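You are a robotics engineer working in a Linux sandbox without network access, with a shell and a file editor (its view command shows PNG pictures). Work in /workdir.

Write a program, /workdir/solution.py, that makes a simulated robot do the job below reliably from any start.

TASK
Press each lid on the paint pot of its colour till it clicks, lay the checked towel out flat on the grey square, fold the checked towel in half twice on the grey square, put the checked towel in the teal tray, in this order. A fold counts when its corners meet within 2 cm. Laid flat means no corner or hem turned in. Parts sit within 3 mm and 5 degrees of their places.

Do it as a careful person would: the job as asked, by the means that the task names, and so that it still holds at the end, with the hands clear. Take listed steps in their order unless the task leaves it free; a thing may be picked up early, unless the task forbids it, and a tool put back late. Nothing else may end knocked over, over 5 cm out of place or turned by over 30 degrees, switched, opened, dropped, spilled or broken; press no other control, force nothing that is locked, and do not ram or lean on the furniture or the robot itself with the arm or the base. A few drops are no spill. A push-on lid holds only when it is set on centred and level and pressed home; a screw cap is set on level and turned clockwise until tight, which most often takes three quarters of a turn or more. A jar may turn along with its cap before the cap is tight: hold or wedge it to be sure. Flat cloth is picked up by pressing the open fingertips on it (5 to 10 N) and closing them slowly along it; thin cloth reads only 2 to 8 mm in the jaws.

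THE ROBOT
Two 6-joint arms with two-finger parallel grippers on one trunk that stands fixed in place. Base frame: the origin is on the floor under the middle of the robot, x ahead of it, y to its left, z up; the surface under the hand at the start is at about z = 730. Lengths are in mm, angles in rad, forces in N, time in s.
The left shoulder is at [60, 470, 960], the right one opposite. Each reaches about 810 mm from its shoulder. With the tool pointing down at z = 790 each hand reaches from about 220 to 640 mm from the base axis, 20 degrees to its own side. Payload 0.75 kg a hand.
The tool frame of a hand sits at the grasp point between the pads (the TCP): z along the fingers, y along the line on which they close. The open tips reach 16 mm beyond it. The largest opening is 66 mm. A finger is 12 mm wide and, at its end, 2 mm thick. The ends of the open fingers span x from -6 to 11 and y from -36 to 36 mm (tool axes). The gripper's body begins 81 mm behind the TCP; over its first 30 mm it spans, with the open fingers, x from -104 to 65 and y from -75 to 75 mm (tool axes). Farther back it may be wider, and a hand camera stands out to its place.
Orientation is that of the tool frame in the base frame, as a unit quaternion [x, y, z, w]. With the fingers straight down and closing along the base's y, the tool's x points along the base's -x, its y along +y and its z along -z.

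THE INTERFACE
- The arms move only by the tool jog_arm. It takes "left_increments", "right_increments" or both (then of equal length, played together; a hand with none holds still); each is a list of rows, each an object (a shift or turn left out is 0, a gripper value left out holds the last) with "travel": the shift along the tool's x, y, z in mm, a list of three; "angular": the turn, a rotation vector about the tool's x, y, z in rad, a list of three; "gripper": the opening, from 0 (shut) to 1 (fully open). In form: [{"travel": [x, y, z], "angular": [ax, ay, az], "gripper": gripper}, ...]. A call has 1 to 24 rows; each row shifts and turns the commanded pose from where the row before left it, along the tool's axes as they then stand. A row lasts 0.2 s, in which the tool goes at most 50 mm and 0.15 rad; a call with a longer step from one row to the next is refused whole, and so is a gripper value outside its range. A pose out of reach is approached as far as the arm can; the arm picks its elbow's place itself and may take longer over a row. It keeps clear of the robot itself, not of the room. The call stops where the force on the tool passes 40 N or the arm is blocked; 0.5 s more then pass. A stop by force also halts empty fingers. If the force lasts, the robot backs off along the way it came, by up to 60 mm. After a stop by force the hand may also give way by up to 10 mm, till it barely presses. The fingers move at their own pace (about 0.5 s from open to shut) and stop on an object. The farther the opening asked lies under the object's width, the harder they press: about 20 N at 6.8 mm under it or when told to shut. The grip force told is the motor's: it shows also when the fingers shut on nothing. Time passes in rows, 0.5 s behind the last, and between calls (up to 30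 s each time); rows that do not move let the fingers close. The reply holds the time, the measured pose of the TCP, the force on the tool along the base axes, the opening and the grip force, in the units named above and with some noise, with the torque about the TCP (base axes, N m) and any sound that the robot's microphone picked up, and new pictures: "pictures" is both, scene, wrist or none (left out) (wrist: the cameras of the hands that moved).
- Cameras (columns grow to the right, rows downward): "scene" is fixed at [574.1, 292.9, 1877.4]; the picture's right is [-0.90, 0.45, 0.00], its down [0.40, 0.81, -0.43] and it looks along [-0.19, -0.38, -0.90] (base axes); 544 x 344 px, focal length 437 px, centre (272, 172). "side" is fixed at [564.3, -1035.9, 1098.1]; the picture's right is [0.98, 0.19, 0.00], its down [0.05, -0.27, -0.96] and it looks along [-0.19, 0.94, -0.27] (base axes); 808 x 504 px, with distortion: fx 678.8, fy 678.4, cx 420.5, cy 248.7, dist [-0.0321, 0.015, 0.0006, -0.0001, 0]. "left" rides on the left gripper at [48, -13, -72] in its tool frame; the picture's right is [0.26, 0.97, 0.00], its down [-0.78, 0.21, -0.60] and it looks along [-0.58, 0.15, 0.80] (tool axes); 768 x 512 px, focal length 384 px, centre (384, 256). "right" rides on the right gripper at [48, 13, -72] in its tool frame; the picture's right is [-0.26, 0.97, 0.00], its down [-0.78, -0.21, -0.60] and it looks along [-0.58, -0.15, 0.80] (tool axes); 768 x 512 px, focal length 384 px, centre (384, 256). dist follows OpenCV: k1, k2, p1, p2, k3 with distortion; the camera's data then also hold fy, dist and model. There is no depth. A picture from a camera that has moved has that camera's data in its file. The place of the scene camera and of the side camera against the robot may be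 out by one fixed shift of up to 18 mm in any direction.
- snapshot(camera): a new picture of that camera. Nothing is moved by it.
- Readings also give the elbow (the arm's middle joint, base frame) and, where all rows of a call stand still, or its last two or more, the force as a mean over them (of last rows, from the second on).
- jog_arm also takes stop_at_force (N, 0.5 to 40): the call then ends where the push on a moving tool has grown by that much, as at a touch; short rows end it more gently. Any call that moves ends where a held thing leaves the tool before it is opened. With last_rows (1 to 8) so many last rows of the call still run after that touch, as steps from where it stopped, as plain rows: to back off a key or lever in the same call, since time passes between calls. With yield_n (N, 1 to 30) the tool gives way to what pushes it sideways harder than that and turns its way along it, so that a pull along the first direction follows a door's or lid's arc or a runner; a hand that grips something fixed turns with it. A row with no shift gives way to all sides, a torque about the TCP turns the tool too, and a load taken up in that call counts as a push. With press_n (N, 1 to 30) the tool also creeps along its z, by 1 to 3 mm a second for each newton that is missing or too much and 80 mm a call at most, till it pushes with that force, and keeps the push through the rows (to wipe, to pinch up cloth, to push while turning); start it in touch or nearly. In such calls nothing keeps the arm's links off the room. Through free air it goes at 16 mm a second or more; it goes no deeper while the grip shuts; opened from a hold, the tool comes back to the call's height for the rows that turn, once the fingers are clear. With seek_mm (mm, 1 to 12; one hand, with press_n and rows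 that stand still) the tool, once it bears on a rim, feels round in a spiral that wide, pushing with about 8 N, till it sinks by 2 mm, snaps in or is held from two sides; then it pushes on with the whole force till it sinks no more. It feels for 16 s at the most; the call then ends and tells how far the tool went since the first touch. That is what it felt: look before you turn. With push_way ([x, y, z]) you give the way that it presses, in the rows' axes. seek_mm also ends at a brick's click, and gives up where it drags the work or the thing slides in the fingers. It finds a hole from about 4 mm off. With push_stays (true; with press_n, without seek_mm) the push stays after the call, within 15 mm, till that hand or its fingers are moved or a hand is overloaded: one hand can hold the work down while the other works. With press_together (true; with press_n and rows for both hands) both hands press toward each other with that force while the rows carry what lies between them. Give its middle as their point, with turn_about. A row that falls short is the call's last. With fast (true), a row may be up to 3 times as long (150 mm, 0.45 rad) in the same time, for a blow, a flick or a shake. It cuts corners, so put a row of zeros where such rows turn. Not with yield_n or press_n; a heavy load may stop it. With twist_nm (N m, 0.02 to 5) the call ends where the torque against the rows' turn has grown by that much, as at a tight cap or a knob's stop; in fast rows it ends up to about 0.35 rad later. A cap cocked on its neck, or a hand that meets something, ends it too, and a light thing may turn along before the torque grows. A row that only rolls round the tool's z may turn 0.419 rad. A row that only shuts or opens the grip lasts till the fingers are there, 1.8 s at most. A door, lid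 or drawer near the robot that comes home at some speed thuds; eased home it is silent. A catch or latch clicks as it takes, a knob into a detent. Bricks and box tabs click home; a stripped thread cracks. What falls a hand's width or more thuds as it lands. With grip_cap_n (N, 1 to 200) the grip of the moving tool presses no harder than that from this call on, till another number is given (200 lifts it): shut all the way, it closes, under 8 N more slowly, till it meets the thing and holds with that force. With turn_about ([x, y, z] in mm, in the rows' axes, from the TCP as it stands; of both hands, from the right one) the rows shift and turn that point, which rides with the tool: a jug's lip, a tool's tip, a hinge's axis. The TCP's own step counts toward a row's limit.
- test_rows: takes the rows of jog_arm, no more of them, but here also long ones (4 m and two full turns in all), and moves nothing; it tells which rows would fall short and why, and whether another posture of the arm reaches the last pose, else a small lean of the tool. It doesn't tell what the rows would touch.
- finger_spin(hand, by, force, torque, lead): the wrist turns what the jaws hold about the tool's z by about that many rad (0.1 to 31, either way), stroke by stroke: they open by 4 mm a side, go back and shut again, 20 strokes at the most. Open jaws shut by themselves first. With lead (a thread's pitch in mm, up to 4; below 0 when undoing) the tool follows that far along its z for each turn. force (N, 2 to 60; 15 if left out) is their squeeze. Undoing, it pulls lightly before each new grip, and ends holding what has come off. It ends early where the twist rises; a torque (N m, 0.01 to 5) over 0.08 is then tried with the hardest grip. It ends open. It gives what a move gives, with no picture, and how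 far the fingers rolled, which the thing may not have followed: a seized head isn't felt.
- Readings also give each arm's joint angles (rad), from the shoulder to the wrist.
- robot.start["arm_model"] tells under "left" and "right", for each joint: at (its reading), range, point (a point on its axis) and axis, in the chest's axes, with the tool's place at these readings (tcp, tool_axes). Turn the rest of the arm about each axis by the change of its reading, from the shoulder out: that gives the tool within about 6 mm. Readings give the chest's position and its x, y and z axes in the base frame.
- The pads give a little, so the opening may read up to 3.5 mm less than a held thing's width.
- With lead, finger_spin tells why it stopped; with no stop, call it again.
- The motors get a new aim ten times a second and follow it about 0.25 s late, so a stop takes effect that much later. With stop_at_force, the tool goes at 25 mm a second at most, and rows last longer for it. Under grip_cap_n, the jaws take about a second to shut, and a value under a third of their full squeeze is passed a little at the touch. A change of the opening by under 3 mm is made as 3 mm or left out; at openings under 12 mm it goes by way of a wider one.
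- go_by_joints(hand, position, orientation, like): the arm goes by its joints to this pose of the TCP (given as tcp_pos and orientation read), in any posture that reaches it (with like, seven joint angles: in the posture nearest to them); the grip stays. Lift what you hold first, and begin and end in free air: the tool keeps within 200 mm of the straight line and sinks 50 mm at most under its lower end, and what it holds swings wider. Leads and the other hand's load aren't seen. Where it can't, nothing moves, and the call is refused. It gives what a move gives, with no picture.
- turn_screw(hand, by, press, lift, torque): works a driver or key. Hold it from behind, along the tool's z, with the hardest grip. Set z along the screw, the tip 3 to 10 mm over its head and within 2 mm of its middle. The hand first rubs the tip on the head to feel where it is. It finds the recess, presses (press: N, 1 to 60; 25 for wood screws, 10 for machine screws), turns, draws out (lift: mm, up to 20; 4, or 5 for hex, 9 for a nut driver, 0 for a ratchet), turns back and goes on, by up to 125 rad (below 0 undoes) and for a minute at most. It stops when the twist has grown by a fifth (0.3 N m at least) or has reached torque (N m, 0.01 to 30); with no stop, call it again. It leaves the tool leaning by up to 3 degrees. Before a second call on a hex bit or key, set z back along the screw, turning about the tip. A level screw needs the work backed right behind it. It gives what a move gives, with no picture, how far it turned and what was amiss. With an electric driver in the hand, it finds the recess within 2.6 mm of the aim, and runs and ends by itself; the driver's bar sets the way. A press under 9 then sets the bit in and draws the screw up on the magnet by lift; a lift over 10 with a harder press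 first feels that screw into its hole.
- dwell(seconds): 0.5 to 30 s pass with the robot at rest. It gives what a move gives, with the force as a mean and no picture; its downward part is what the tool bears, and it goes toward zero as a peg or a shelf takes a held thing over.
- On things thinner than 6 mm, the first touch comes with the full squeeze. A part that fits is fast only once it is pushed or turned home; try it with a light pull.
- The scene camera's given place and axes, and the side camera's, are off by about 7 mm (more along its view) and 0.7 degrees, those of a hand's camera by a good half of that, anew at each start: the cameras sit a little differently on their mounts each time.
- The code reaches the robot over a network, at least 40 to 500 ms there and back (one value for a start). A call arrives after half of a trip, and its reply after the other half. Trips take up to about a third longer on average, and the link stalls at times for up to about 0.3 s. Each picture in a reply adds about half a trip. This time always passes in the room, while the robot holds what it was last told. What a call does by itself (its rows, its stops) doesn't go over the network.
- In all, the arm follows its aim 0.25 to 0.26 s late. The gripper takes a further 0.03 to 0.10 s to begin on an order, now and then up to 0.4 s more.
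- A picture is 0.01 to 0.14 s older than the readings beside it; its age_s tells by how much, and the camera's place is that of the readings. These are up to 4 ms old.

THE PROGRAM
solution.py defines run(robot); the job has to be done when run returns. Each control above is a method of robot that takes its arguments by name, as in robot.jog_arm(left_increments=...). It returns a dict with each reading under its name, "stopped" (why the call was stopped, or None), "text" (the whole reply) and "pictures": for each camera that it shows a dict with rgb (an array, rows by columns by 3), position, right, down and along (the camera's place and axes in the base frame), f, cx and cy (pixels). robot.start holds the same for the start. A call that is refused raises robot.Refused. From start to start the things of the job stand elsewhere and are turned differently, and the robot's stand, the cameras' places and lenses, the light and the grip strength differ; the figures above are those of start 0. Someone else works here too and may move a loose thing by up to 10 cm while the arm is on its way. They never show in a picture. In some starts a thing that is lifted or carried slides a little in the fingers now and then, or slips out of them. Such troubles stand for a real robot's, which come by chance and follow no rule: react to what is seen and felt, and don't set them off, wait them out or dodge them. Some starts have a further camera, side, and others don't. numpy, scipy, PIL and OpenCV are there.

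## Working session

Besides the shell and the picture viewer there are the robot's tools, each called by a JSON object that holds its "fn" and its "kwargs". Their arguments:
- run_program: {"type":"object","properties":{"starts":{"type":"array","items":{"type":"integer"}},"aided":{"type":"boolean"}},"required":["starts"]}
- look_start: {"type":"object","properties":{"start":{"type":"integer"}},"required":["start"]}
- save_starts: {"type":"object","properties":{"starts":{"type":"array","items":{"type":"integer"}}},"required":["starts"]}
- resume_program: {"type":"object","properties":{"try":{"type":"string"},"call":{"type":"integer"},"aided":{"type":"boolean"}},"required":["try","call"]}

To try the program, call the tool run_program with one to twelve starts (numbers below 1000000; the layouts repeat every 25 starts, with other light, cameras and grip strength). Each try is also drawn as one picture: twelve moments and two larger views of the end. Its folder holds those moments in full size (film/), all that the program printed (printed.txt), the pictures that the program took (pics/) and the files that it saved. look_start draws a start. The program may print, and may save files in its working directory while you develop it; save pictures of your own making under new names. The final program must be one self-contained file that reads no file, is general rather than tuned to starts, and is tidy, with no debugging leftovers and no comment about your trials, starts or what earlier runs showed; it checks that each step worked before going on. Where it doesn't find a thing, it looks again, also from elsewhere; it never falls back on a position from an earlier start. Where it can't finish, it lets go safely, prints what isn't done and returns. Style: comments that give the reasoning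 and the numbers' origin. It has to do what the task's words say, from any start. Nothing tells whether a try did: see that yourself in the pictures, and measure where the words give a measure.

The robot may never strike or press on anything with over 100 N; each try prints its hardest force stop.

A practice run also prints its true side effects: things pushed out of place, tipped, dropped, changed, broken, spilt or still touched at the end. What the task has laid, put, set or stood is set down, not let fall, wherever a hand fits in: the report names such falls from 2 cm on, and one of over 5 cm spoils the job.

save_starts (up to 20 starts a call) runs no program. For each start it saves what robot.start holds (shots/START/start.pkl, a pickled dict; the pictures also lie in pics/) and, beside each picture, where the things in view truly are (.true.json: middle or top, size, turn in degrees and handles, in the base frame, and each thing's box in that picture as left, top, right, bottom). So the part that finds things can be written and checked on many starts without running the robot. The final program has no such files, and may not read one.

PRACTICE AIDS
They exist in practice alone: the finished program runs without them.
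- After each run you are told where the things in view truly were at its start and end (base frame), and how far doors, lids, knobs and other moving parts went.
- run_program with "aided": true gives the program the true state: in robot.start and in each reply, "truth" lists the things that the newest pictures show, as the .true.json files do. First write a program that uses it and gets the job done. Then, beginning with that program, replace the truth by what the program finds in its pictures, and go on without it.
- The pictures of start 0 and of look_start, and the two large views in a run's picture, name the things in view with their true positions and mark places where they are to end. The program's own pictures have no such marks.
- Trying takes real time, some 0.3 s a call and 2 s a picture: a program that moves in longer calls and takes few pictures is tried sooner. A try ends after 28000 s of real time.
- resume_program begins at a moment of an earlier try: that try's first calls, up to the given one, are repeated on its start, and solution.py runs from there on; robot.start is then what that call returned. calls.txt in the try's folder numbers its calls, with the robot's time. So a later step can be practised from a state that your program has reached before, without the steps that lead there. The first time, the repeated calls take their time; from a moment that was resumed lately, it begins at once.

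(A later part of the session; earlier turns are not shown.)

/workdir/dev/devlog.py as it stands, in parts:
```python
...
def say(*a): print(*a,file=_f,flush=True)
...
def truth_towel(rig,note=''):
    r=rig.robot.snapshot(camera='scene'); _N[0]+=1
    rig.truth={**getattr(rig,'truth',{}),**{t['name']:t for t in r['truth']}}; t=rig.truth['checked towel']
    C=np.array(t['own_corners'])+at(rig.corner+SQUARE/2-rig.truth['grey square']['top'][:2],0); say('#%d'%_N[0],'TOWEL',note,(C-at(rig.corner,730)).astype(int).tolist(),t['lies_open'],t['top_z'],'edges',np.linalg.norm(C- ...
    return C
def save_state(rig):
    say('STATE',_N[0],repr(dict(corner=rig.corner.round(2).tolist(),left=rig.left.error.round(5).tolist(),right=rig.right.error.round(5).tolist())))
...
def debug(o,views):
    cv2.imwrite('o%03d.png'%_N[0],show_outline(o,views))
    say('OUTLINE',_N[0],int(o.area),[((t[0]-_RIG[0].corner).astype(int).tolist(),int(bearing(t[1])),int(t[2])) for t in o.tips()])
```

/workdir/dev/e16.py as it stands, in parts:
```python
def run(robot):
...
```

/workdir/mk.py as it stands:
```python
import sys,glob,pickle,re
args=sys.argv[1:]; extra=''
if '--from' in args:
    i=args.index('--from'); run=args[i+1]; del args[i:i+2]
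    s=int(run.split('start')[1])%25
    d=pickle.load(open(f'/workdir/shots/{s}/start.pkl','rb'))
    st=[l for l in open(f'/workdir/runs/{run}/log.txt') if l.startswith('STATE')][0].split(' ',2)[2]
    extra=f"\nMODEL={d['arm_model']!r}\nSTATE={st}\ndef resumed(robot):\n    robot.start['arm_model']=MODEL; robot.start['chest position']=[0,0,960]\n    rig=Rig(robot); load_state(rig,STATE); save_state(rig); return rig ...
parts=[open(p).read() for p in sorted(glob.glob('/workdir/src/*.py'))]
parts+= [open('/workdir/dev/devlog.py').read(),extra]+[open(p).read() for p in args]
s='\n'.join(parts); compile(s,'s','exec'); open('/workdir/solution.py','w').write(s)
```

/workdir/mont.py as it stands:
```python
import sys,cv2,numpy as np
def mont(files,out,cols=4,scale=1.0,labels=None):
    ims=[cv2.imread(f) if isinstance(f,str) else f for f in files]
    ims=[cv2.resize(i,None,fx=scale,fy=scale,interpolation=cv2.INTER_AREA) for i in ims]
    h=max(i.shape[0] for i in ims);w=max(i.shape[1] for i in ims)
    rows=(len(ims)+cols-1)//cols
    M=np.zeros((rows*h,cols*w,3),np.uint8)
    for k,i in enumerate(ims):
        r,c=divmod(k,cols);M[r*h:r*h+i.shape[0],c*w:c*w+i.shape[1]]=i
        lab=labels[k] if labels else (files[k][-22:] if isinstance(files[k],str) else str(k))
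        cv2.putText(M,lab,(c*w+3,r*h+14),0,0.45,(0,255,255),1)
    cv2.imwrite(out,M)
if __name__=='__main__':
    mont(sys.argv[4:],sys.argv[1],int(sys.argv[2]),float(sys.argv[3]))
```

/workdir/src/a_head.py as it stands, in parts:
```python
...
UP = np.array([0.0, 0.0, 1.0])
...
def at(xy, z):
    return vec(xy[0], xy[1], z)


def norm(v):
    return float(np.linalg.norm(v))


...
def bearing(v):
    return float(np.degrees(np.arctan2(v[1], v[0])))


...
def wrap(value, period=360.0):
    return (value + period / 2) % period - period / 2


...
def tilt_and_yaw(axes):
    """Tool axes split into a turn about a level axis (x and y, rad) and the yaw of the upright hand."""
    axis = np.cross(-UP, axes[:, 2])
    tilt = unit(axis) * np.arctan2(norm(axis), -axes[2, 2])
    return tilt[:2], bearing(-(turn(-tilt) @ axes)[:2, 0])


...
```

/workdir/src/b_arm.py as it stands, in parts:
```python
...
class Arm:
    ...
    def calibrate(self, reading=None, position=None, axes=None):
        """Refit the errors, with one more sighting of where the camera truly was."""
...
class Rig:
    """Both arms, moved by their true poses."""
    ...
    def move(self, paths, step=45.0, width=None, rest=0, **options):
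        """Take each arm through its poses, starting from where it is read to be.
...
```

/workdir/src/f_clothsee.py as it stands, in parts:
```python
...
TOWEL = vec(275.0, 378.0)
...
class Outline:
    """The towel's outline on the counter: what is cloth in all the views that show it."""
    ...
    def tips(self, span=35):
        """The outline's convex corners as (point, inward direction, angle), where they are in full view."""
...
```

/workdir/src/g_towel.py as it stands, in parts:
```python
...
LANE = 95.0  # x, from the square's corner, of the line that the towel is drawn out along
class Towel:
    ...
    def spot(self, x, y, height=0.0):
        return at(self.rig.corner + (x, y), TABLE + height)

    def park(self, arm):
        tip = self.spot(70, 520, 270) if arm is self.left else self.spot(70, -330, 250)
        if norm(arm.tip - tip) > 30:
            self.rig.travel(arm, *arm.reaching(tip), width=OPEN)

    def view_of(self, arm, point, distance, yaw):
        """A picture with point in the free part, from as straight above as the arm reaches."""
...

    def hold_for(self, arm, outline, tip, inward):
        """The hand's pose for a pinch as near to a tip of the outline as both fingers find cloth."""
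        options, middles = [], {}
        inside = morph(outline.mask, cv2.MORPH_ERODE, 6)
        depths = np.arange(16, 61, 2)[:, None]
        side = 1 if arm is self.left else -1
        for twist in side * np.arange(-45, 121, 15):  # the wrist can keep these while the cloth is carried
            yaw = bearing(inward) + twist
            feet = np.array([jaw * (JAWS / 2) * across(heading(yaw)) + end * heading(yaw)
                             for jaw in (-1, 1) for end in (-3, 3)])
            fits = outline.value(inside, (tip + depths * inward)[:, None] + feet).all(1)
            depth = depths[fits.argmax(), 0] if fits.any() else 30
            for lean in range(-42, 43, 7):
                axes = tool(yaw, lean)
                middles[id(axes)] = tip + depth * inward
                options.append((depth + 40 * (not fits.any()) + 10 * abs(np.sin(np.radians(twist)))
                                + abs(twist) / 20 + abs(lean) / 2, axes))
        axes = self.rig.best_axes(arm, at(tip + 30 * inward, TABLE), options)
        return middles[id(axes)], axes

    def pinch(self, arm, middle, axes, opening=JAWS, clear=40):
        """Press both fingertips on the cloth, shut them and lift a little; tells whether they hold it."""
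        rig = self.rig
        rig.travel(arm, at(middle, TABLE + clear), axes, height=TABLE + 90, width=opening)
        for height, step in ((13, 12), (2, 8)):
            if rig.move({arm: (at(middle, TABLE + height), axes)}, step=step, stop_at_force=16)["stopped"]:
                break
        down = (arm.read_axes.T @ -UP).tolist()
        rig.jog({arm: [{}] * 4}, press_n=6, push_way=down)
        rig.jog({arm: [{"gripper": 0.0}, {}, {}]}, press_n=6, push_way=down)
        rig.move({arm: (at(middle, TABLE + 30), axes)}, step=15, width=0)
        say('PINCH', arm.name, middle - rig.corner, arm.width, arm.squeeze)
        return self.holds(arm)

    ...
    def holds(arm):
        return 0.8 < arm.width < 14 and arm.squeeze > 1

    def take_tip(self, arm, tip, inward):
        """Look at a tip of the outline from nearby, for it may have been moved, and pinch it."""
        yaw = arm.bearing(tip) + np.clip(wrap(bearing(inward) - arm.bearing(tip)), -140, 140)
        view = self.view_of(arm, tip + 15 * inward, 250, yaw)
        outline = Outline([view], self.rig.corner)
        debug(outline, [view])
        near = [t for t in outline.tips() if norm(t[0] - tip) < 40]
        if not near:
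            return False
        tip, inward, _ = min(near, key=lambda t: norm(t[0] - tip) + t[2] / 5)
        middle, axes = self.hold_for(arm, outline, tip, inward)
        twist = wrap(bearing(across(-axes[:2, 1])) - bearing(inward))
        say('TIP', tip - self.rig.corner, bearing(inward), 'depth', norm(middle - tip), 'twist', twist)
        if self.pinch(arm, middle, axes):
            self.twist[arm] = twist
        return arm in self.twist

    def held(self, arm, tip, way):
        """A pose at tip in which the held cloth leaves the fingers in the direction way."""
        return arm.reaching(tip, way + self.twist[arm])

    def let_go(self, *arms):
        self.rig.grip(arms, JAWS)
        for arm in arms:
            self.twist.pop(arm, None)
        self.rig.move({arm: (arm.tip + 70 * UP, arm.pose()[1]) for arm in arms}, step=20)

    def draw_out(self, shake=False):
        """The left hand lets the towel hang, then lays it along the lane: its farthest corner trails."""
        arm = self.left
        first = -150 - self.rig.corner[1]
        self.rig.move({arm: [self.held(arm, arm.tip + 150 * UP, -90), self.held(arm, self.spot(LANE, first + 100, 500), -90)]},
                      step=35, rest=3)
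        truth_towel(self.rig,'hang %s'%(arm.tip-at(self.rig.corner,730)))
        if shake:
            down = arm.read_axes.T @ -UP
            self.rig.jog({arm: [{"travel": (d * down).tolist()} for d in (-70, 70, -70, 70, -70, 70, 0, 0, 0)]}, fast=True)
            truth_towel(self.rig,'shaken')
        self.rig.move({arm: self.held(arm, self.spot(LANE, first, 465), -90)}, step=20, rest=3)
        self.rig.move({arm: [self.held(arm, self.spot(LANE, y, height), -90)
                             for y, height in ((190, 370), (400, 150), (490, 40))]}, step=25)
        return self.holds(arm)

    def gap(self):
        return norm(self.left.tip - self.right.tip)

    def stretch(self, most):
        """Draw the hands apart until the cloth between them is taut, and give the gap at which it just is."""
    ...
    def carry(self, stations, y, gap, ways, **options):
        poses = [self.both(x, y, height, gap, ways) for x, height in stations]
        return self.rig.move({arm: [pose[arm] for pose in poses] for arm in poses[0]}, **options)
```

{"fn": "run_program", "kwargs": {"starts": [0,1,5,8,9,23], "aided": true}}

```text
start 0: the program ran to its end; ended at 240 s after 109 calls; force stops 0; side effects: none; picture: runs/019_start0/film.png
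truly, at the start (base frame, mm): four-pot paint set middle [411.0, -517.0, 750.0], turned -90.0 degrees; blue paint lid middle [272.0, -402.0, 735.0], turned -98.0 degrees; yellow paint lid middle [425.0, -298.0, 735.0], turned 15.0 degrees; purple paint lid middle [397.0, -446.0, 735.0], turned -85.0 degrees; orange paint lid middle [451.0, -447.0, 735.0], turned 83.0 degrees; checked towel middle [320.0, -221.0, 747.0], its own corners [[232.0, -80.0, 749.0], [248.0, -161.0, 731.0], [428.0, -328.0, 731.0], [377.0, -182.0, 746.0]], 28% lying open; grey square top [430.0, 195.0, 730.0], turned -90.0 degrees; towel tray top [572.0, -260.0, 734.0], turned -90.0 degrees; teal tray middle [572.0, -260.0, 742.0], turned -90.0 degrees
truly, at the end (base frame, mm): four-pot paint set middle [411.0, -517.0, 750.0], turned -90.0 degrees; blue paint lid middle [272.0, -402.0, 735.0], turned -98.0 degrees; yellow paint lid middle [425.0, -298.0, 735.0], turned 15.0 degrees; purple paint lid middle [397.0, -446.0, 735.0], turned -85.0 degrees; orange paint lid middle [451.0, -447.0, 735.0], turned 83.0 degrees; checked towel middle [269.0, 256.0, 747.0], its own corners [[334.0, 277.0, 731.0], [305.0, 428.0, 731.0], [296.0, 186.0, 742.0], [173.0, 84.0, 731.0]], 35% lying open; grey square top [430.0, 195.0, 730.0], turned -90.0 degrees; towel tray top [572.0, -260.0, 734.0], turned -90.0 degrees; yellow t-shirt middle [397.0, 599.0, 782.0], its own corners (two of the hem, then the upper outer ends) [[494.0, 630.0, 779.0], [491.0, 566.0, 785.0], [425.0, 544.0, 780.0], [418.0, 655.0, 780.0]], the middle of its top edge [496.0, 600.0, 777.0], 27% lying open; folded yellow t-shirt middle [415.0, 593.0, 760.0], turned -89.0 degrees; folded yellow t-shirt middle [410.0, 597.0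, 740.0], turned -91.0 degrees; teal tray middle [572.0, -260.0, 742.0], turned -90.0 degrees

start 1: the program ran to its end; ended at 193 s after 106 calls; force stops 0; side effects: none; picture: runs/019_start1/film.png
truly, at the start (base frame, mm): four-pot paint set middle [391.0, -479.0, 750.0], turned -90.0 degrees; blue paint lid middle [469.0, -233.0, 735.0], turned 13.0 degrees; yellow paint lid middle [595.0, -445.0, 735.0], turned 146.0 degrees; purple paint lid middle [307.0, -344.0, 735.0], turned -155.0 degrees; orange paint lid middle [468.0, -413.0, 735.0], turned -115.0 degrees; checked towel middle [331.0, -221.0, 753.0], its own corners [[260.0, -90.0, 731.0], [276.0, -141.0, 735.0], [401.0, -334.0, 735.0], [346.0, -191.0, 767.0]], 23% lying open; grey square top [480.0, 195.0, 730.0], turned -90.0 degrees; towel tray top [622.0, -260.0, 734.0], turned -90.0 degrees; teal tray middle [622.0, -260.0, 742.0], turned -90.0 degrees
truly, at the end (base frame, mm): four-pot paint set middle [391.0, -479.0, 750.0], turned -90.0 degrees; blue paint lid middle [469.0, -233.0, 735.0], turned 13.0 degrees; yellow paint lid middle [595.0, -445.0, 735.0], turned 146.0 degrees; purple paint lid middle [307.0, -344.0, 735.0], turned -155.0 degrees; orange paint lid middle [468.0, -413.0, 735.0], turned -115.0 degrees; checked towel middle [322.0, 263.0, 749.0], its own corners [[269.0, 145.0, 735.0], [339.0, 112.0, 734.0], [266.0, 360.0, 731.0], [252.0, 274.0, 731.0]], 25% lying open; grey square top [480.0, 195.0, 730.0], turned -90.0 degrees; towel tray top [622.0, -260.0, 734.0], turned -90.0 degrees; yellow t-shirt middle [447.0, 599.0, 782.0], its own corners (two of the hem, then the upper outer ends) [[544.0, 630.0, 779.0], [541.0, 566.0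, 785.0], [475.0, 544.0, 780.0], [468.0, 655.0, 780.0]], the middle of its top edge [546.0, 600.0, 777.0], 27% lying open; folded yellow t-shirt middle [465.0, 593.0, 760.0], turned -89.0 degrees; teal tray middle [622.0, -260.0, 742.0], turned -90.0 degrees; folded yellow t-shirt middle [460.0, 597.0, 740.0], turned -91.0 degrees

start 5: the program ran to its end; ended at 192 s after 106 calls; force stops 0; side effects: none; picture: runs/019_start5/film.png
truly, at the start (base frame, mm): four-pot paint set middle [348.0, -509.0, 750.0], turned -90.0 degrees; blue paint lid middle [296.0, -439.0, 735.0], turned 49.0 degrees; yellow paint lid middle [639.0, -464.0, 735.0], turned -133.0 degrees; purple paint lid middle [258.0, -296.0, 735.0], turned -173.0 degrees; orange paint lid middle [450.0, -329.0, 735.0], turned -91.0 degrees; checked towel middle [313.0, -244.0, 750.0], its own corners [[232.0, -110.0, 737.0], [254.0, -179.0, 731.0], [419.0, -340.0, 731.0], [367.0, -208.0, 773.0]], 24% lying open; grey square top [480.0, 195.0, 730.0], turned -90.0 degrees; towel tray top [622.0, -260.0, 734.0], turned -90.0 degrees
truly, at the end (base frame, mm): four-pot paint set middle [348.0, -509.0, 750.0], turned -90.0 degrees; blue paint lid middle [296.0, -439.0, 735.0], turned 49.0 degrees; yellow paint lid middle [639.0, -464.0, 735.0], turned -133.0 degrees; purple paint lid middle [253.0, -292.0, 735.0], turned -160.0 degrees; orange paint lid middle [450.0, -329.0, 735.0], turned -91.0 degrees; checked towel middle [364.0, 203.0, 742.0], its own corners [[307.0, 274.0, 734.0], [327.0, 412.0, 731.0], [262.0, 169.0, 743.0], [359.0, 21.0, 734.0]], 41% lying open; grey square top [480.0, 195.0, 730.0], turned -90.0 degrees; towel tray top [622.0, -260.0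, 734.0], turned -90.0 degrees; yellow t-shirt middle [447.0, 599.0, 782.0], its own corners (two of the hem, then the upper outer ends) [[544.0, 630.0, 779.0], [541.0, 565.0, 785.0], [475.0, 543.0, 780.0], [469.0, 655.0, 780.0]], the middle of its top edge [546.0, 600.0, 777.0], 27% lying open; folded yellow t-shirt middle [465.0, 593.0, 760.0], turned -89.0 degrees; teal tray middle [622.0, -260.0, 742.0], turned -90.0 degrees; folded yellow t-shirt middle [460.0, 597.0, 740.0], turned -91.0 degrees

start 8: the program ran to its end; ended at 220 s after 109 calls; force stops 0; side effects: none; picture: runs/019_start8/film.png
truly, at the start (base frame, mm): four-pot paint set middle [544.0, -447.0, 750.0], turned -88.0 degrees; blue paint lid middle [339.0, -495.0, 735.0], turned 86.0 degrees; yellow paint lid middle [502.0, -310.0, 735.0], turned 79.0 degrees; purple paint lid middle [357.0, -427.0, 735.0], turned -39.0 degrees; orange paint lid middle [508.0, -376.0, 735.0], turned 50.0 degrees; checked towel middle [386.0, -189.0, 748.0], its own corners [[302.0, -46.0, 733.0], [334.0, -117.0, 731.0], [462.0, -287.0, 731.0], [511.0, -155.0, 735.0]], 31% lying open; grey square top [530.0, 245.0, 730.0], turned -90.0 degrees; towel tray top [669.0, -220.0, 734.0], turned -91.0 degrees
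truly, at the end (base frame, mm): four-pot paint set middle [544.0, -447.0, 750.0], turned -88.0 degrees; blue paint lid middle [339.0, -495.0, 735.0], turned 86.0 degrees; yellow paint lid middle [502.0, -310.0, 735.0], turned 79.0 degrees; purple paint lid middle [357.0, -427.0, 735.0], turned -39.0 degrees; orange paint lid middle [508.0, -376.0, 735.0], turned 50.0 degrees; checked towel middle [390.0, 249.0, 739.0], its own corners [[366.0, 478.0, 731.0], [428.0, 251.0, 767.0], [380.0, 27.0, 738.0], [362.0, 149.0, 731.0]], 40% lying open; grey square top [530.0, 245.0, 730.0], turned -90.0 degrees; towel tray top [669.0, -220.0, 734.0], turned -91.0 degrees; yellow t-shirt middle [497.0, 649.0, 782.0], its own corners (two of the hem, then the upper outer ends) [[594.0, 680.0, 779.0], [591.0, 616.0, 785.0], [525.0, 594.0, 780.0], [518.0, 705.0, 780.0]], the middle of its top edge [596.0, 650.0, 777.0], 27% lying open; folded yellow t-shirt middle [515.0, 643.0, 760.0], turned -89.0 degrees; folded yellow t-shirt middle [510.0, 647.0, 740.0], turned -91.0 degrees; teal tray middle [669.0, -220.0, 742.0], turned -91.0 degrees

start 9: the program ran to its end; ended at 205 s after 104 calls; force stops 0; side effects: none; picture: runs/019_start9/film.png
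truly, at the start (base frame, mm): four-pot paint set middle [422.0, -487.0, 750.0], turned -93.0 degrees; blue paint lid middle [269.0, -422.0, 735.0], turned 26.0 degrees; yellow paint lid middle [251.0, -360.0, 735.0], turned 175.0 degrees; purple paint lid middle [320.0, -336.0, 735.0], turned 146.0 degrees; orange paint lid middle [365.0, -410.0, 735.0], turned -167.0 degrees; checked towel middle [384.0, -223.0, 750.0], its own corners [[333.0, -113.0, 731.0], [300.0, -173.0, 731.0], [474.0, -338.0, 737.0], [407.0, -223.0, 787.0]], 23% lying open; grey square top [480.0, 195.0, 730.0], turned -90.0 degrees; towel tray top [600.0, -249.0, 734.0], turned -82.0 degrees; teal tray middle [600.0, -249.0, 742.0], turned -82.0 degrees
truly, at the end (base frame, mm): four-pot paint set middle [422.0, -487.0, 750.0], turned -93.0 degrees; blue paint lid middle [269.0, -422.0, 735.0], turned 26.0 degrees; yellow paint lid middle [251.0, -360.0, 735.0], turned 175.0 degrees; purple paint lid middle [320.0, -336.0, 735.0], turned 146.0 degrees; orange paint lid middle [365.0, -410.0, 735.0], turned -167.0 degrees; checked towel middle [327.0, 196.0, 739.0], its own corners [[334.0, 436.0, 741.0], [318.0, 220.0, 731.0], [335.0, -5.0, 731.0], [299.0, 178.0, 731.0]], 40% lying open; grey square top [480.0, 195.0, 730.0], turned -90.0 degrees; towel tray top [600.0, -249.0, 734.0], turned -82.0 degrees; yellow t-shirt middle [447.0, 599.0, 782.0], its own corners (two of the hem, then the upper outer ends) [[544.0, 630.0, 779.0], [541.0, 566.0, 785.0], [475.0, 544.0, 780.0], [468.0, 655.0, 780.0]], the middle of its top edge [546.0, 600.0, 777.0], 27% lying open; folded yellow t-shirt middle [465.0, 593.0, 760.0], turned -89.0 degrees; folded yellow t-shirt middle [460.0, 597.0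, 740.0], turned -91.0 degrees; teal tray middle [600.0, -249.0, 742.0], turned -82.0 degrees

start 23: the program ran to its end; ended at 235 s after 111 calls; force stops 0; side effects: none; picture: runs/019_start23/film.png
truly, at the start (base frame, mm): four-pot paint set middle [387.0, -367.0, 750.0], turned -105.0 degrees; blue paint lid middle [331.0, -265.0, 735.0], turned -172.0 degrees; yellow paint lid middle [540.0, -304.0, 735.0], turned 102.0 degrees; purple paint lid middle [342.0, -174.0, 735.0], turned 37.0 degrees; orange paint lid middle [596.0, -364.0, 735.0], turned 131.0 degrees; checked towel middle [367.0, -84.0, 749.0], its own corners [[272.0, 28.0, 731.0], [284.0, -21.0, 731.0], [474.0, -173.0, 731.0], [376.0, -51.0, 770.0]], 24% lying open; grey square top [530.0, 345.0, 730.0], turned -90.0 degrees; towel tray top [624.0, -70.0, 734.0], turned -79.0 degrees; teal tray middle [624.0, -70.0, 742.0], turned -79.0 degrees
truly, at the end (base frame, mm): four-pot paint set middle [387.0, -367.0, 750.0], turned -105.0 degrees; blue paint lid middle [331.0, -265.0, 735.0], turned -172.0 degrees; yellow paint lid middle [540.0, -304.0, 735.0], turned 102.0 degrees; purple paint lid middle [342.0, -174.0, 735.0], turned 37.0 degrees; orange paint lid middle [596.0, -364.0, 735.0], turned 131.0 degrees; checked towel middle [369.0, 340.0, 743.0], its own corners [[377.0, 563.0, 736.0], [387.0, 407.0, 731.0], [378.0, 109.0, 731.0], [323.0, 292.0, 731.0]], 34% lying open; grey square top [530.0, 345.0, 730.0], turned -90.0 degrees; towel tray top [624.0, -70.0, 734.0], turned -79.0 degrees; yellow t-shirt middle [497.0, 749.0, 782.0], its own corners (two of the hem, then the upper outer ends) [[594.0, 780.0, 779.0], [591.0, 715.0, 785.0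], [525.0, 693.0, 780.0], [519.0, 805.0, 780.0]], the middle of its top edge [596.0, 750.0, 777.0], 27% lying open; folded yellow t-shirt middle [515.0, 743.0, 760.0], turned -89.0 degrees; folded yellow t-shirt middle [510.0, 747.0, 740.0], turned -91.0 degrees; teal tray middle [624.0, -70.0, 742.0], turned -79.0 degrees
```

```bash
cd /workdir; for s in 0 1 5 8 9 23; do echo "== $s"; grep -E "TOWEL [a-z]|PINCH|STOP|short" runs/019_start$s/log.txt | sed -e 's/edges.*//' -e 's/\.[0-9]\{3,\}//g' -e 's/TOWEL//' -e 's/, /,/g'| cut -c1-130; done; python3 - <<'E'
import glob,re,subprocess
fs=[]
for s in (0,1,5,8,9,23):
    L=open(f'/workdir/runs/019_start{s}/log.txt').read().split('\n'); want=False
    for l in L:
        if 'TOWEL drawn' in l: want=True
        if l.startswith('OUTLINE') and want: fs.append(f'runs/019_start{s}/o{int(l.split()[1]):03d}.png'); want=False
subprocess.run(['python3','mont.py','tmp/m.png','3','0.55']+fs)
E
```

```text
== 0
PINCH left [ 84.2 -61.8] 9.3 17.4
#38  hang [ 94.1  34.6 504.9] [[89,68,461],[72,61,489],[86,48,152],[143,58,249]] 0.09 1247.0 
#39 run/draw_out l t=88/160 [ 266.3  -34.8 1287.5] roll 44.9 lean 50 F [-2  2 -3] w 4.2 19.8  left hand out of reach,approached as
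#40  shaken [[87,75,512],[68,71,541],[82,48,205],[139,65,302]] 0.09 1299.0 
#44  drawn [[95,527,20],[64,516,16],[71,221,1],[112,287,1]] 0.27 792.0 
PINCH left [ 51.3 236.9] 2.1 19.9
#66  hang [ 93.   28.3 494.9] [[34,42,135],[117,6,130],[96,53,387],[54,56,383]] 0.11 1233.0 
#67 run/draw_out l t=157/345 [ 269.4  -51.8 1258.3] roll -46.8 lean 47 F [-1  2 -1] w 2.1 20.2  left hand out of reach,approached 
#68  shaken [[33,41,169],[117,16,164],[96,52,420],[52,55,417]] 0.11 1266.0 
#72  drawn [[73,252,1],[120,176,1],[61,504,1],[31,432,1]] 0.37 783.0 
PINCH left [113.9 194.7] 2.1 20.2
#93  hang [ 94.5  30.4 493.8] [[155,21,313],[125,39,468],[75,8,159],[34,50,94]] 0.14 1234.0 
#94 run/draw_out l t=212/476 [ 270.9  -49.5 1259.4] roll 26.6 lean 47 F [-1  3 -2] w 2.1 19.9  left hand out of reach,approached a
#95  shaken [[152,22,348],[125,38,504],[65,14,196],[19,39,131]] 0.14 1269.0 
#99  drawn [[154,363,1],[123,505,18],[117,273,16],[-8,169,1]] 0.33 782.0 
== 1
PINCH left [ 53.  -37.4] 3.1 24.3
#40  hang [ 93.2  47.2 503.4] [[113,84,487],[163,23,462],[96,65,129],[85,68,187]] 0.1 1253.0 
#41 run/draw_out l t=80/140 [ 317.2  -31.5 1304.5] roll 43.0 lean 55 F [-1  2 -1] w 3.0 24.1  left hand out of reach,approached as
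#42  shaken [[109,96,556],[153,56,520],[100,71,200],[95,71,258]] 0.09 1324.0 
#46  drawn [[107,518,46],[107,494,12],[84,216,1],[82,278,1]] 0.31 790.0 
PINCH left [ 14.1 195.9] 1.8 23.9
#67  hang [ 97.1  36.  493.9] [[86,51,155],[165,-12,183],[66,12,441],[35,26,382]] 0.11 1244.0 
#68 run/draw_out l t=128/264 [ 323.9  -51.6 1268.2] roll 20.8 lean 51 F [-1  4 -3] w 1.8 24.2  left hand out of reach,approached a
#69  shaken [[80,53,199],[153,-14,226],[63,16,486],[32,30,427]] 0.1 1288.0 
#73  drawn [[37,232,3],[114,200,8],[56,432,1],[23,358,1]] 0.24 789.0 
PINCH left [108.8 235.4] 0.0 19.0
#97 run/take_tip/pinch l t=178/375 [335.4 146.6 759.1] roll -0.0 lean 1 F [0 0 0] w 0.0 19.0 STOP  the held thing left the tool; t
PINCH left [107.3 235.4] 0.0 19.0
== 5
PINCH left [ 32.  -71.6] 4.9 22.6
#38  hang [ 93.9  36.7 503.6] [[103,79,480],[110,35,437],[51,-10,170],[84,53,261]] 0.1 1250.0 
#39 run/draw_out l t=75/143 [ 314.5  -38.8 1288.6] roll 49.0 lean 53 F [-2  2 -2] w 4.5 21.9  left hand out of reach,approached as
#40  shaken [[98,88,532],[102,44,489],[54,6,223],[86,63,314]] 0.1 1303.0 
#44  drawn [[107,531,50],[46,451,1],[91,206,1],[159,277,4]] 0.28 792.0 
PINCH left [ 43.4 227.8] 2.4 32.9
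#65  hang [ 96.   32.1 494. ] [[102,-29,150],[91,1,160],[105,62,416],[31,54,405]] 0.1 1249.0 
#66 run/draw_out l t=124/289 [ 321.1  -53.1 1259.3] roll 20.2 lean 50 F [-2  2 -2] w 2.4 32.9  left hand out of reach,approached a
#67  shaken [[114,-33,184],[98,-3,194],[106,63,450],[31,56,438]] 0.1 1283.0 
#71  drawn [[118,169,2],[103,190,1],[70,503,1],[56,417,4]] 0.31 802.0 
PINCH left [124.8 194.5] 1.8 32.8
#92  hang [ 97.7  32.6 496.2] [[52,-33,262],[88,33,478],[125,-20,152],[164,43,64]] 0.13 1235.0 
#93 run/draw_out l t=172/405 [ 323.7  -54.1 1254.6] roll 20.0 lean 50 F [-2  3 -2] w 1.0 32.7  left hand out of reach,approached a
#94  shaken [[121,-58,291],[87,33,505],[123,-16,178],[147,65,88]] 0.14 1261.0 
#98  drawn [[77,359,3],[87,495,35],[33,254,13],[129,106,4]] 0.4 778.0 
== 8
PINCH left [ 51.1 -55.9] 2.0 30.1
#38  hang [ 97.8  -5.9 504.2] [[111,20,466],[162,-37,311],[87,-15,112],[40,-4,196]] 0.09 1244.0 
#39 run/draw_out l t=82/143 [ 370.8  -36.7 1302.5] roll 56.9 lean 60 F [-2  2 -4] w 2.0 30.1  left hand out of reach,approached as
#40  shaken [[103,29,533],[161,-32,381],[84,-8,180],[33,8,265]] 0.1 1311.0 
#44  drawn [[85,515,27],[140,358,1],[68,100,3],[60,244,1]] 0.32 784.0 
PINCH left [ 83.2 133.3] 2.4 30.2
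#65  hang [ 96.2  -8.9 499.9] [[96,18,101],[169,-56,194],[89,17,478],[103,-56,311]] 0.09 1248.0 
#66 run/draw_out l t=136/284 [ 375.5  -50.2 1277.1] roll 26.0 lean 57 F [-3  2 -1] w 2.0 29.8  left hand out of reach,approached a
#67  shaken [[82,-51,147],[89,35,239],[88,16,525],[31,-42,338]] 0.1 1296.0 
#71  drawn [[56,68,1],[119,280,11],[82,510,45],[106,319,1]] 0.32 777.0 
PINCH left [ 58.9 106.2] 2.4 29.8
#93  hang [ 94.8  -8.5 497.1] [[87,3,472],[148,-52,326],[98,-48,81],[104,16,146]] 0.11 1247.0 
#94 run/draw_out l t=196/420 [ 375.   -52.  1273.8] roll -23.2 lean 57 F [ 0  1 -1] w 2.4 30.2  left hand out of reach,approached 
#95  shaken [[88,1,519],[138,-65,373],[85,-51,128],[103,12,193]] 0.11 1294.0 
#99  drawn [[78,501,31],[137,285,44],[100,61,8],[82,184,1]] 0.37 781.0 
== 9
PINCH left [ 95.  -62.3] 3.5 30.1
#34  hang [ 92.1  38.  507.7] [[93,82,493],[85,37,455],[53,24,208],[149,87,254]] 0.1 1280.0 
#35 run/draw_out l t=75/140 [ 320.7  -34.3 1296.6] roll 22.2 lean 55 F [ 0  0 -1] w 3.5 29.8  left hand out of reach,approached as
#36  shaken [[89,92,551],[81,46,514],[44,28,268],[143,95,313]] 0.11 1338.0 
#40  drawn [[100,518,54],[93,456,1],[54,237,6],[122,319,1]] 0.27 814.0 
PINCH left [ 96.2 193.4] 2.3 30.0
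#61  hang [ 94.1  33.1 495. ] [[81,5,130],[157,80,160],[90,71,421],[86,-46,385]] 0.11 1241.0 
#62 run/draw_out l t=125/281 [ 327.6  -49.9 1264.9] roll 21.9 lean 52 F [ 0  3 -3] w 2.3 30.2  left hand out of reach,approached a
#63  shaken [[80,-14,168],[157,56,194],[91,68,459],[100,-44,422]] 0.11 1278.0 
#67  drawn [[99,143,4],[125,252,1],[100,502,1],[66,336,27]] 0.29 782.0 
PINCH left [ 84.4 174.2] 2.6 11.7
#88  hang [ 95.3  31.5 497.1] [[92,55,477],[99,52,294],[117,-17,91],[69,84,176]] 0.12 1243.0 
#89 run/draw_out l t=181/414 [ 329.1  -52.2 1262.4] roll 32.5 lean 52 F [-2  2 -1] w 2.6 11.0  left hand out of reach,approached a
#90  shaken [[93,53,513],[100,48,330],[115,-13,127],[93,74,211]] 0.11 1279.0 
#94  drawn [[88,506,39],[88,305,1],[106,80,1],[69,263,1]] 0.39 779.0 
== 23
PINCH left [ 16.5 -55.8] 2.5 32.9
#38  hang [  97.1 -113.7  500. ] [[100,-84,487],[89,-89,472],[113,-142,151],[142,-149,243]] 0.08 1265.0 
#39 run/draw_out l t=82/147 [ 378.3  -47.2 1269.9] roll 26.2 lean 57 F [-1  2 -1] w 2.5 33.4  left hand out of reach,approached as
#40  shaken [[100,-85,529],[86,-90,513],[115,-145,192],[143,-151,285]] 0.08 1306.0 
#44  drawn [[99,508,43],[71,441,1],[116,178,1],[102,201,4]] 0.28 791.0 
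PINCH left [122.7 212.1] 1.8 32.7
#67  hang [  92.7 -119.   490.5] [[118,-198,99],[-3,-96,211],[50,-78,482],[53,-115,379]] 0.12 1233.0 
#68 run/draw_out l t=148/308 [ 376.2  -56.8 1254. ] roll -44.1 lean 56 F [ 0 -1  1] w 1.8 33.3  left hand out of reach,approached 
#69  shaken [[131,-190,134],[-2,-114,246],[56,-81,516],[54,-123,416]] 0.12 1270.0 
#73  drawn [[150,96,8],[89,255,1],[95,482,22],[84,462,1]] 0.33 780.0 
PINCH left [128.8 120.6] 2.2 32.9
#95  hang [  97.2 -116.7  492.3] [[113,-91,478],[107,-98,285],[103,-185,86],[53,-124,168]] 0.09 1238.0 
#96 run/draw_out l t=207/451 [ 380.7  -55.3 1250.6] roll 26.7 lean 56 F [ 1 -2  0] w 2.0 33.3  left hand out of reach,approached a
#97  shaken [[114,-95,521],[102,-103,328],[93,-190,130],[42,-127,213]] 0.1 1282.0 
#101  drawn [[106,502,23],[107,342,1],[97,45,1],[43,227,1]] 0.33 781.0 
```

View /workdir/tmp/m.png

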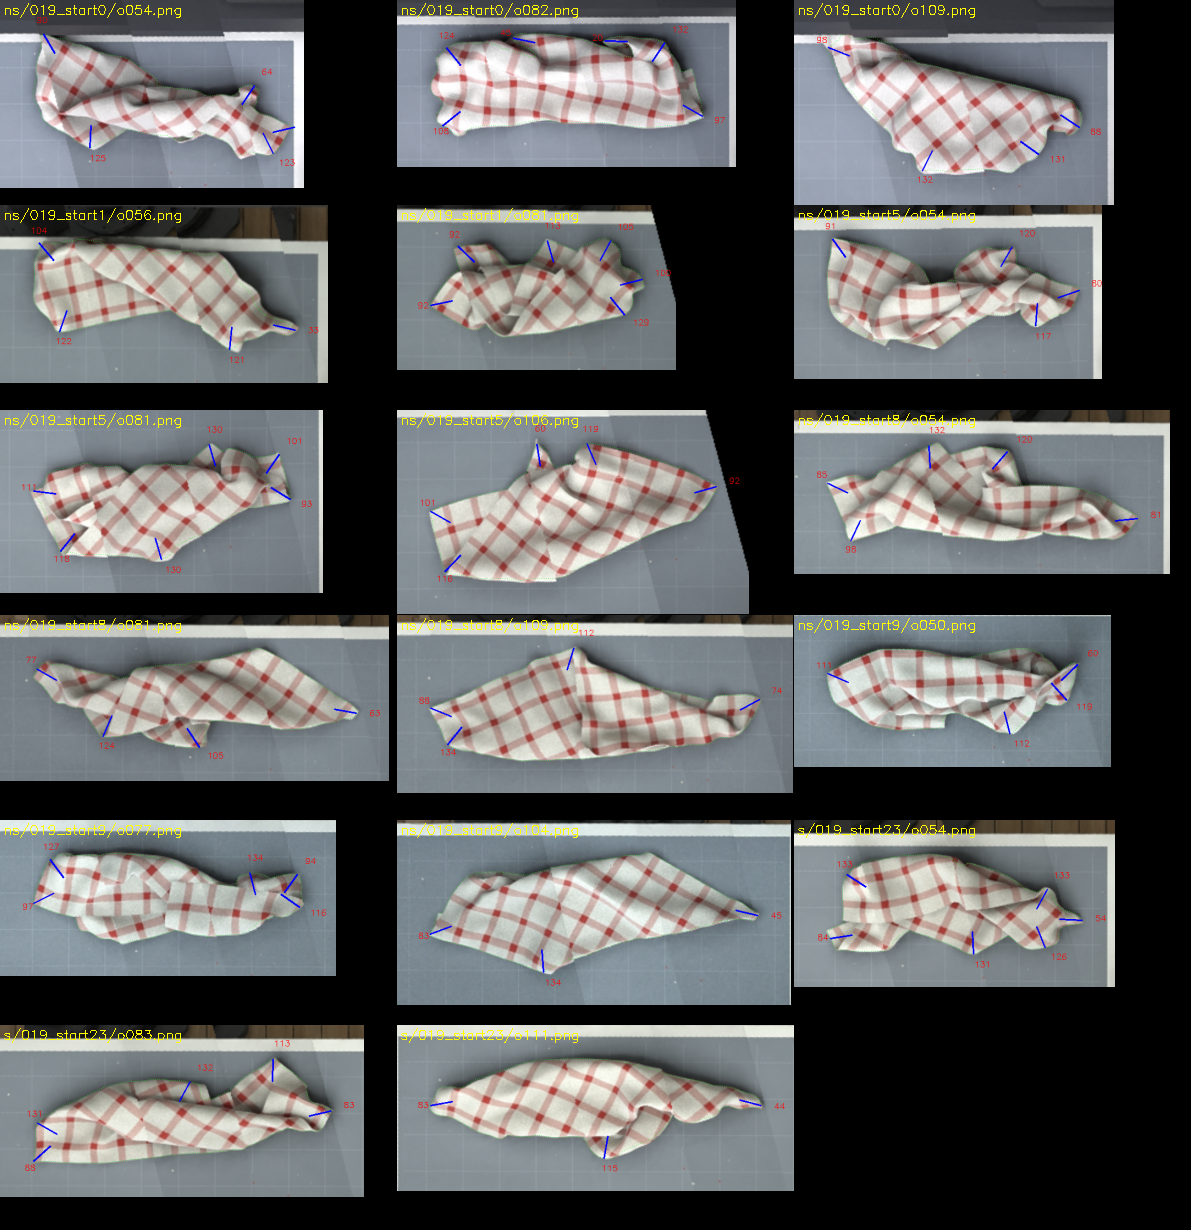

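```bash
cd /workdir && python3 - <<'E'
s=open('src/g_towel.py').read()
old=s[s.index('    def draw_out(self'):s.index('    def gap(')]
new='''    def draw_out(self):
        """The left hand lets the towel hang, then lays it along the lane: its farthest corner trails.

        Hung from a corner the towel is up to 430 long, from elsewhere down to 300. Through these
        heights the hand sinks by only 3 in 8, since a steeper descent tucks the lowest corner under.
        """
        arm = self.left
        first = -150 - self.rig.corner[1]  # as far to the right as the arm reaches up there
        self.rig.move({arm: [self.held(arm, arm.tip + 150 * UP, -90), self.held(arm, self.spot(LANE, first + 100, 465), -90),
                             self.held(arm, self.spot(LANE, first, 445), -90)]}, step=35, rest=4)
        truth_towel(self.rig,'hang %s'%(arm.tip-at(self.rig.corner,730)))
        self.rig.move({arm: [self.held(arm, self.spot(LANE, y, height), -90)
                             for y, height in ((first + 400, 295), (500, 120), (515, 25))]}, step=25)
        return self.holds(arm)

'''
s=s.replace(old,new)
s=s.replace("    def hold_for(self, arm, outline, tip, inward):","    def hold_for(self, arm, outline, tip, inward, least):")
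s=s.replace("depths = np.arange(16, 61, 2)[:, None]","depths = np.arange(least, 65, 2)[:, None]")
s=s.replace("if fits.any() else 30\n","if fits.any() else least + 8\n")
old=s[s.index('    def take_tip(self'):s.index('    def held(')]
new='''    def take_tip(self, arm, tip, inward):
        """Look at a tip of the outline from nearby, for it may have been moved, and pinch it; deeper at each try."""
        for least in (24, 32, 40):
            yaw = arm.bearing(tip) + np.clip(wrap(bearing(inward) - arm.bearing(tip)), -120, 120)
            view = self.view_of(arm, tip + 15 * inward, 250, yaw)
            outline = Outline([view], self.rig.corner)
            debug(outline, [view])
            near = [t for t in outline.tips() if norm(t[0] - tip) < 45]
            if not near:
                return False
            tip, inward, _ = min(near, key=lambda t: norm(t[0] - tip) + t[2] / 5)
            middle, axes = self.hold_for(arm, outline, tip, inward, least)
            twist = wrap(tilt_and_yaw(axes)[1] - bearing(inward))
            say('TIP', tip - self.rig.corner, bearing(inward), 'depth', norm(middle - tip), 'twist', twist)
            if self.pinch(arm, middle, axes):
                self.twist[arm] = twist
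                return True
        return False

'''
s=s.replace(old,new)
s=s.replace("press_n=6","press_n=8")
open('src/g_towel.py','w').write(s)
E
cat > dev/e15.py <<'E'
def run(robot):
    rig=Rig(robot); L,R=rig.left,rig.right
    calibrate(rig); save_state(rig); T=Towel(rig)
    T.park(R)
    o=T.outline(L,T.spot(90,-60),-60,400); truth_towel(rig)
    tip=max(o.tips(),key=lambda t:t[0][1]-0.3*t[0][0])
    for k in range(4):
        if T.take_tip(L,*tip[:2]) and T.draw_out():
            truth_towel(rig,'drawn')
            if k:
                o=T.outline(R,T.spot(LANE,130),70,380,1)
                if o.tips():
                    tip=max(o.tips(),key=lambda t:norm(t[0]-L.tip[:2])-0.5*max(0,t[2]-95))
                    say('LENGTH',norm(tip[0]-L.tip[:2]))
                    if T.take_tip(R,*tip[:2]):
                        gap=T.gap()-15
                        T.carry([(LANE,250)],50,gap,(90,-90),step=25); gap=T.stretch(470); truth_towel(rig,'diag')
                        T.carry([(55,250)],15,gap-5,(90,-90),step=25,rest=3)
                        T.carry([(140,190),(260,70),(285,25)],15,gap-5,(90,-90),step=20); truth_towel(rig,'ears')
                        if gap>385: break
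                        T.let_go(R)
                T.park(R)
        T.let_go(L)
        o=T.outline(L,T.spot(LANE+20,200),-90); tip=min(o.tips(),key=lambda t:t[0][1]+0.5*max(0,t[2]-95))
    else: return
    T.let_go(L); o=T.outline(L,T.spot(130,260),distance=400)
    ears=[t for t in o.tips() if t[0][0]<rig.corner[0]+190]
    if not ears: return
    tip=min(ears,key=lambda t:abs(norm(t[0]-R.tip[:2])-360))
    if not T.take_tip(L,*tip[:2]): return
    T.carry([(200,150),(200,320)],50,290,(45,-45),step=25); gap=T.stretch(380); truth_towel(rig,'hem')
    T.carry([(350,280)],50,gap,(45,-45),step=25,rest=3)
    T.carry([(280,235),(90,45),(45,5)],50,gap,(45,-45),step=20); truth_towel(rig,'laid')
    T.let_go(L,R); T.park(R); o=T.outline(L,T.spot(100,230)); truth_towel(rig,'flat')
E
cat > summ.sh <<'E'
#!/bin/bash
# summ.sh RUN pattern
for d in runs/$1_start*; do echo "== ${d#runs/}"; grep -E "${2:-TOWEL [a-z]|PINCH|STOP|short|TAUT}" $d/log.txt | sed -e 's/edges.*//' -e 's/\(\.[0-9]\)[0-9]\{2,\}/\1/g' -e 's/TOWEL//' -e 's/, /,/g'| cut -c1-${3:-130}; done
E
chmod +x summ.sh; python3 mk.py dev/e15.py
```

```text
(no output)
```

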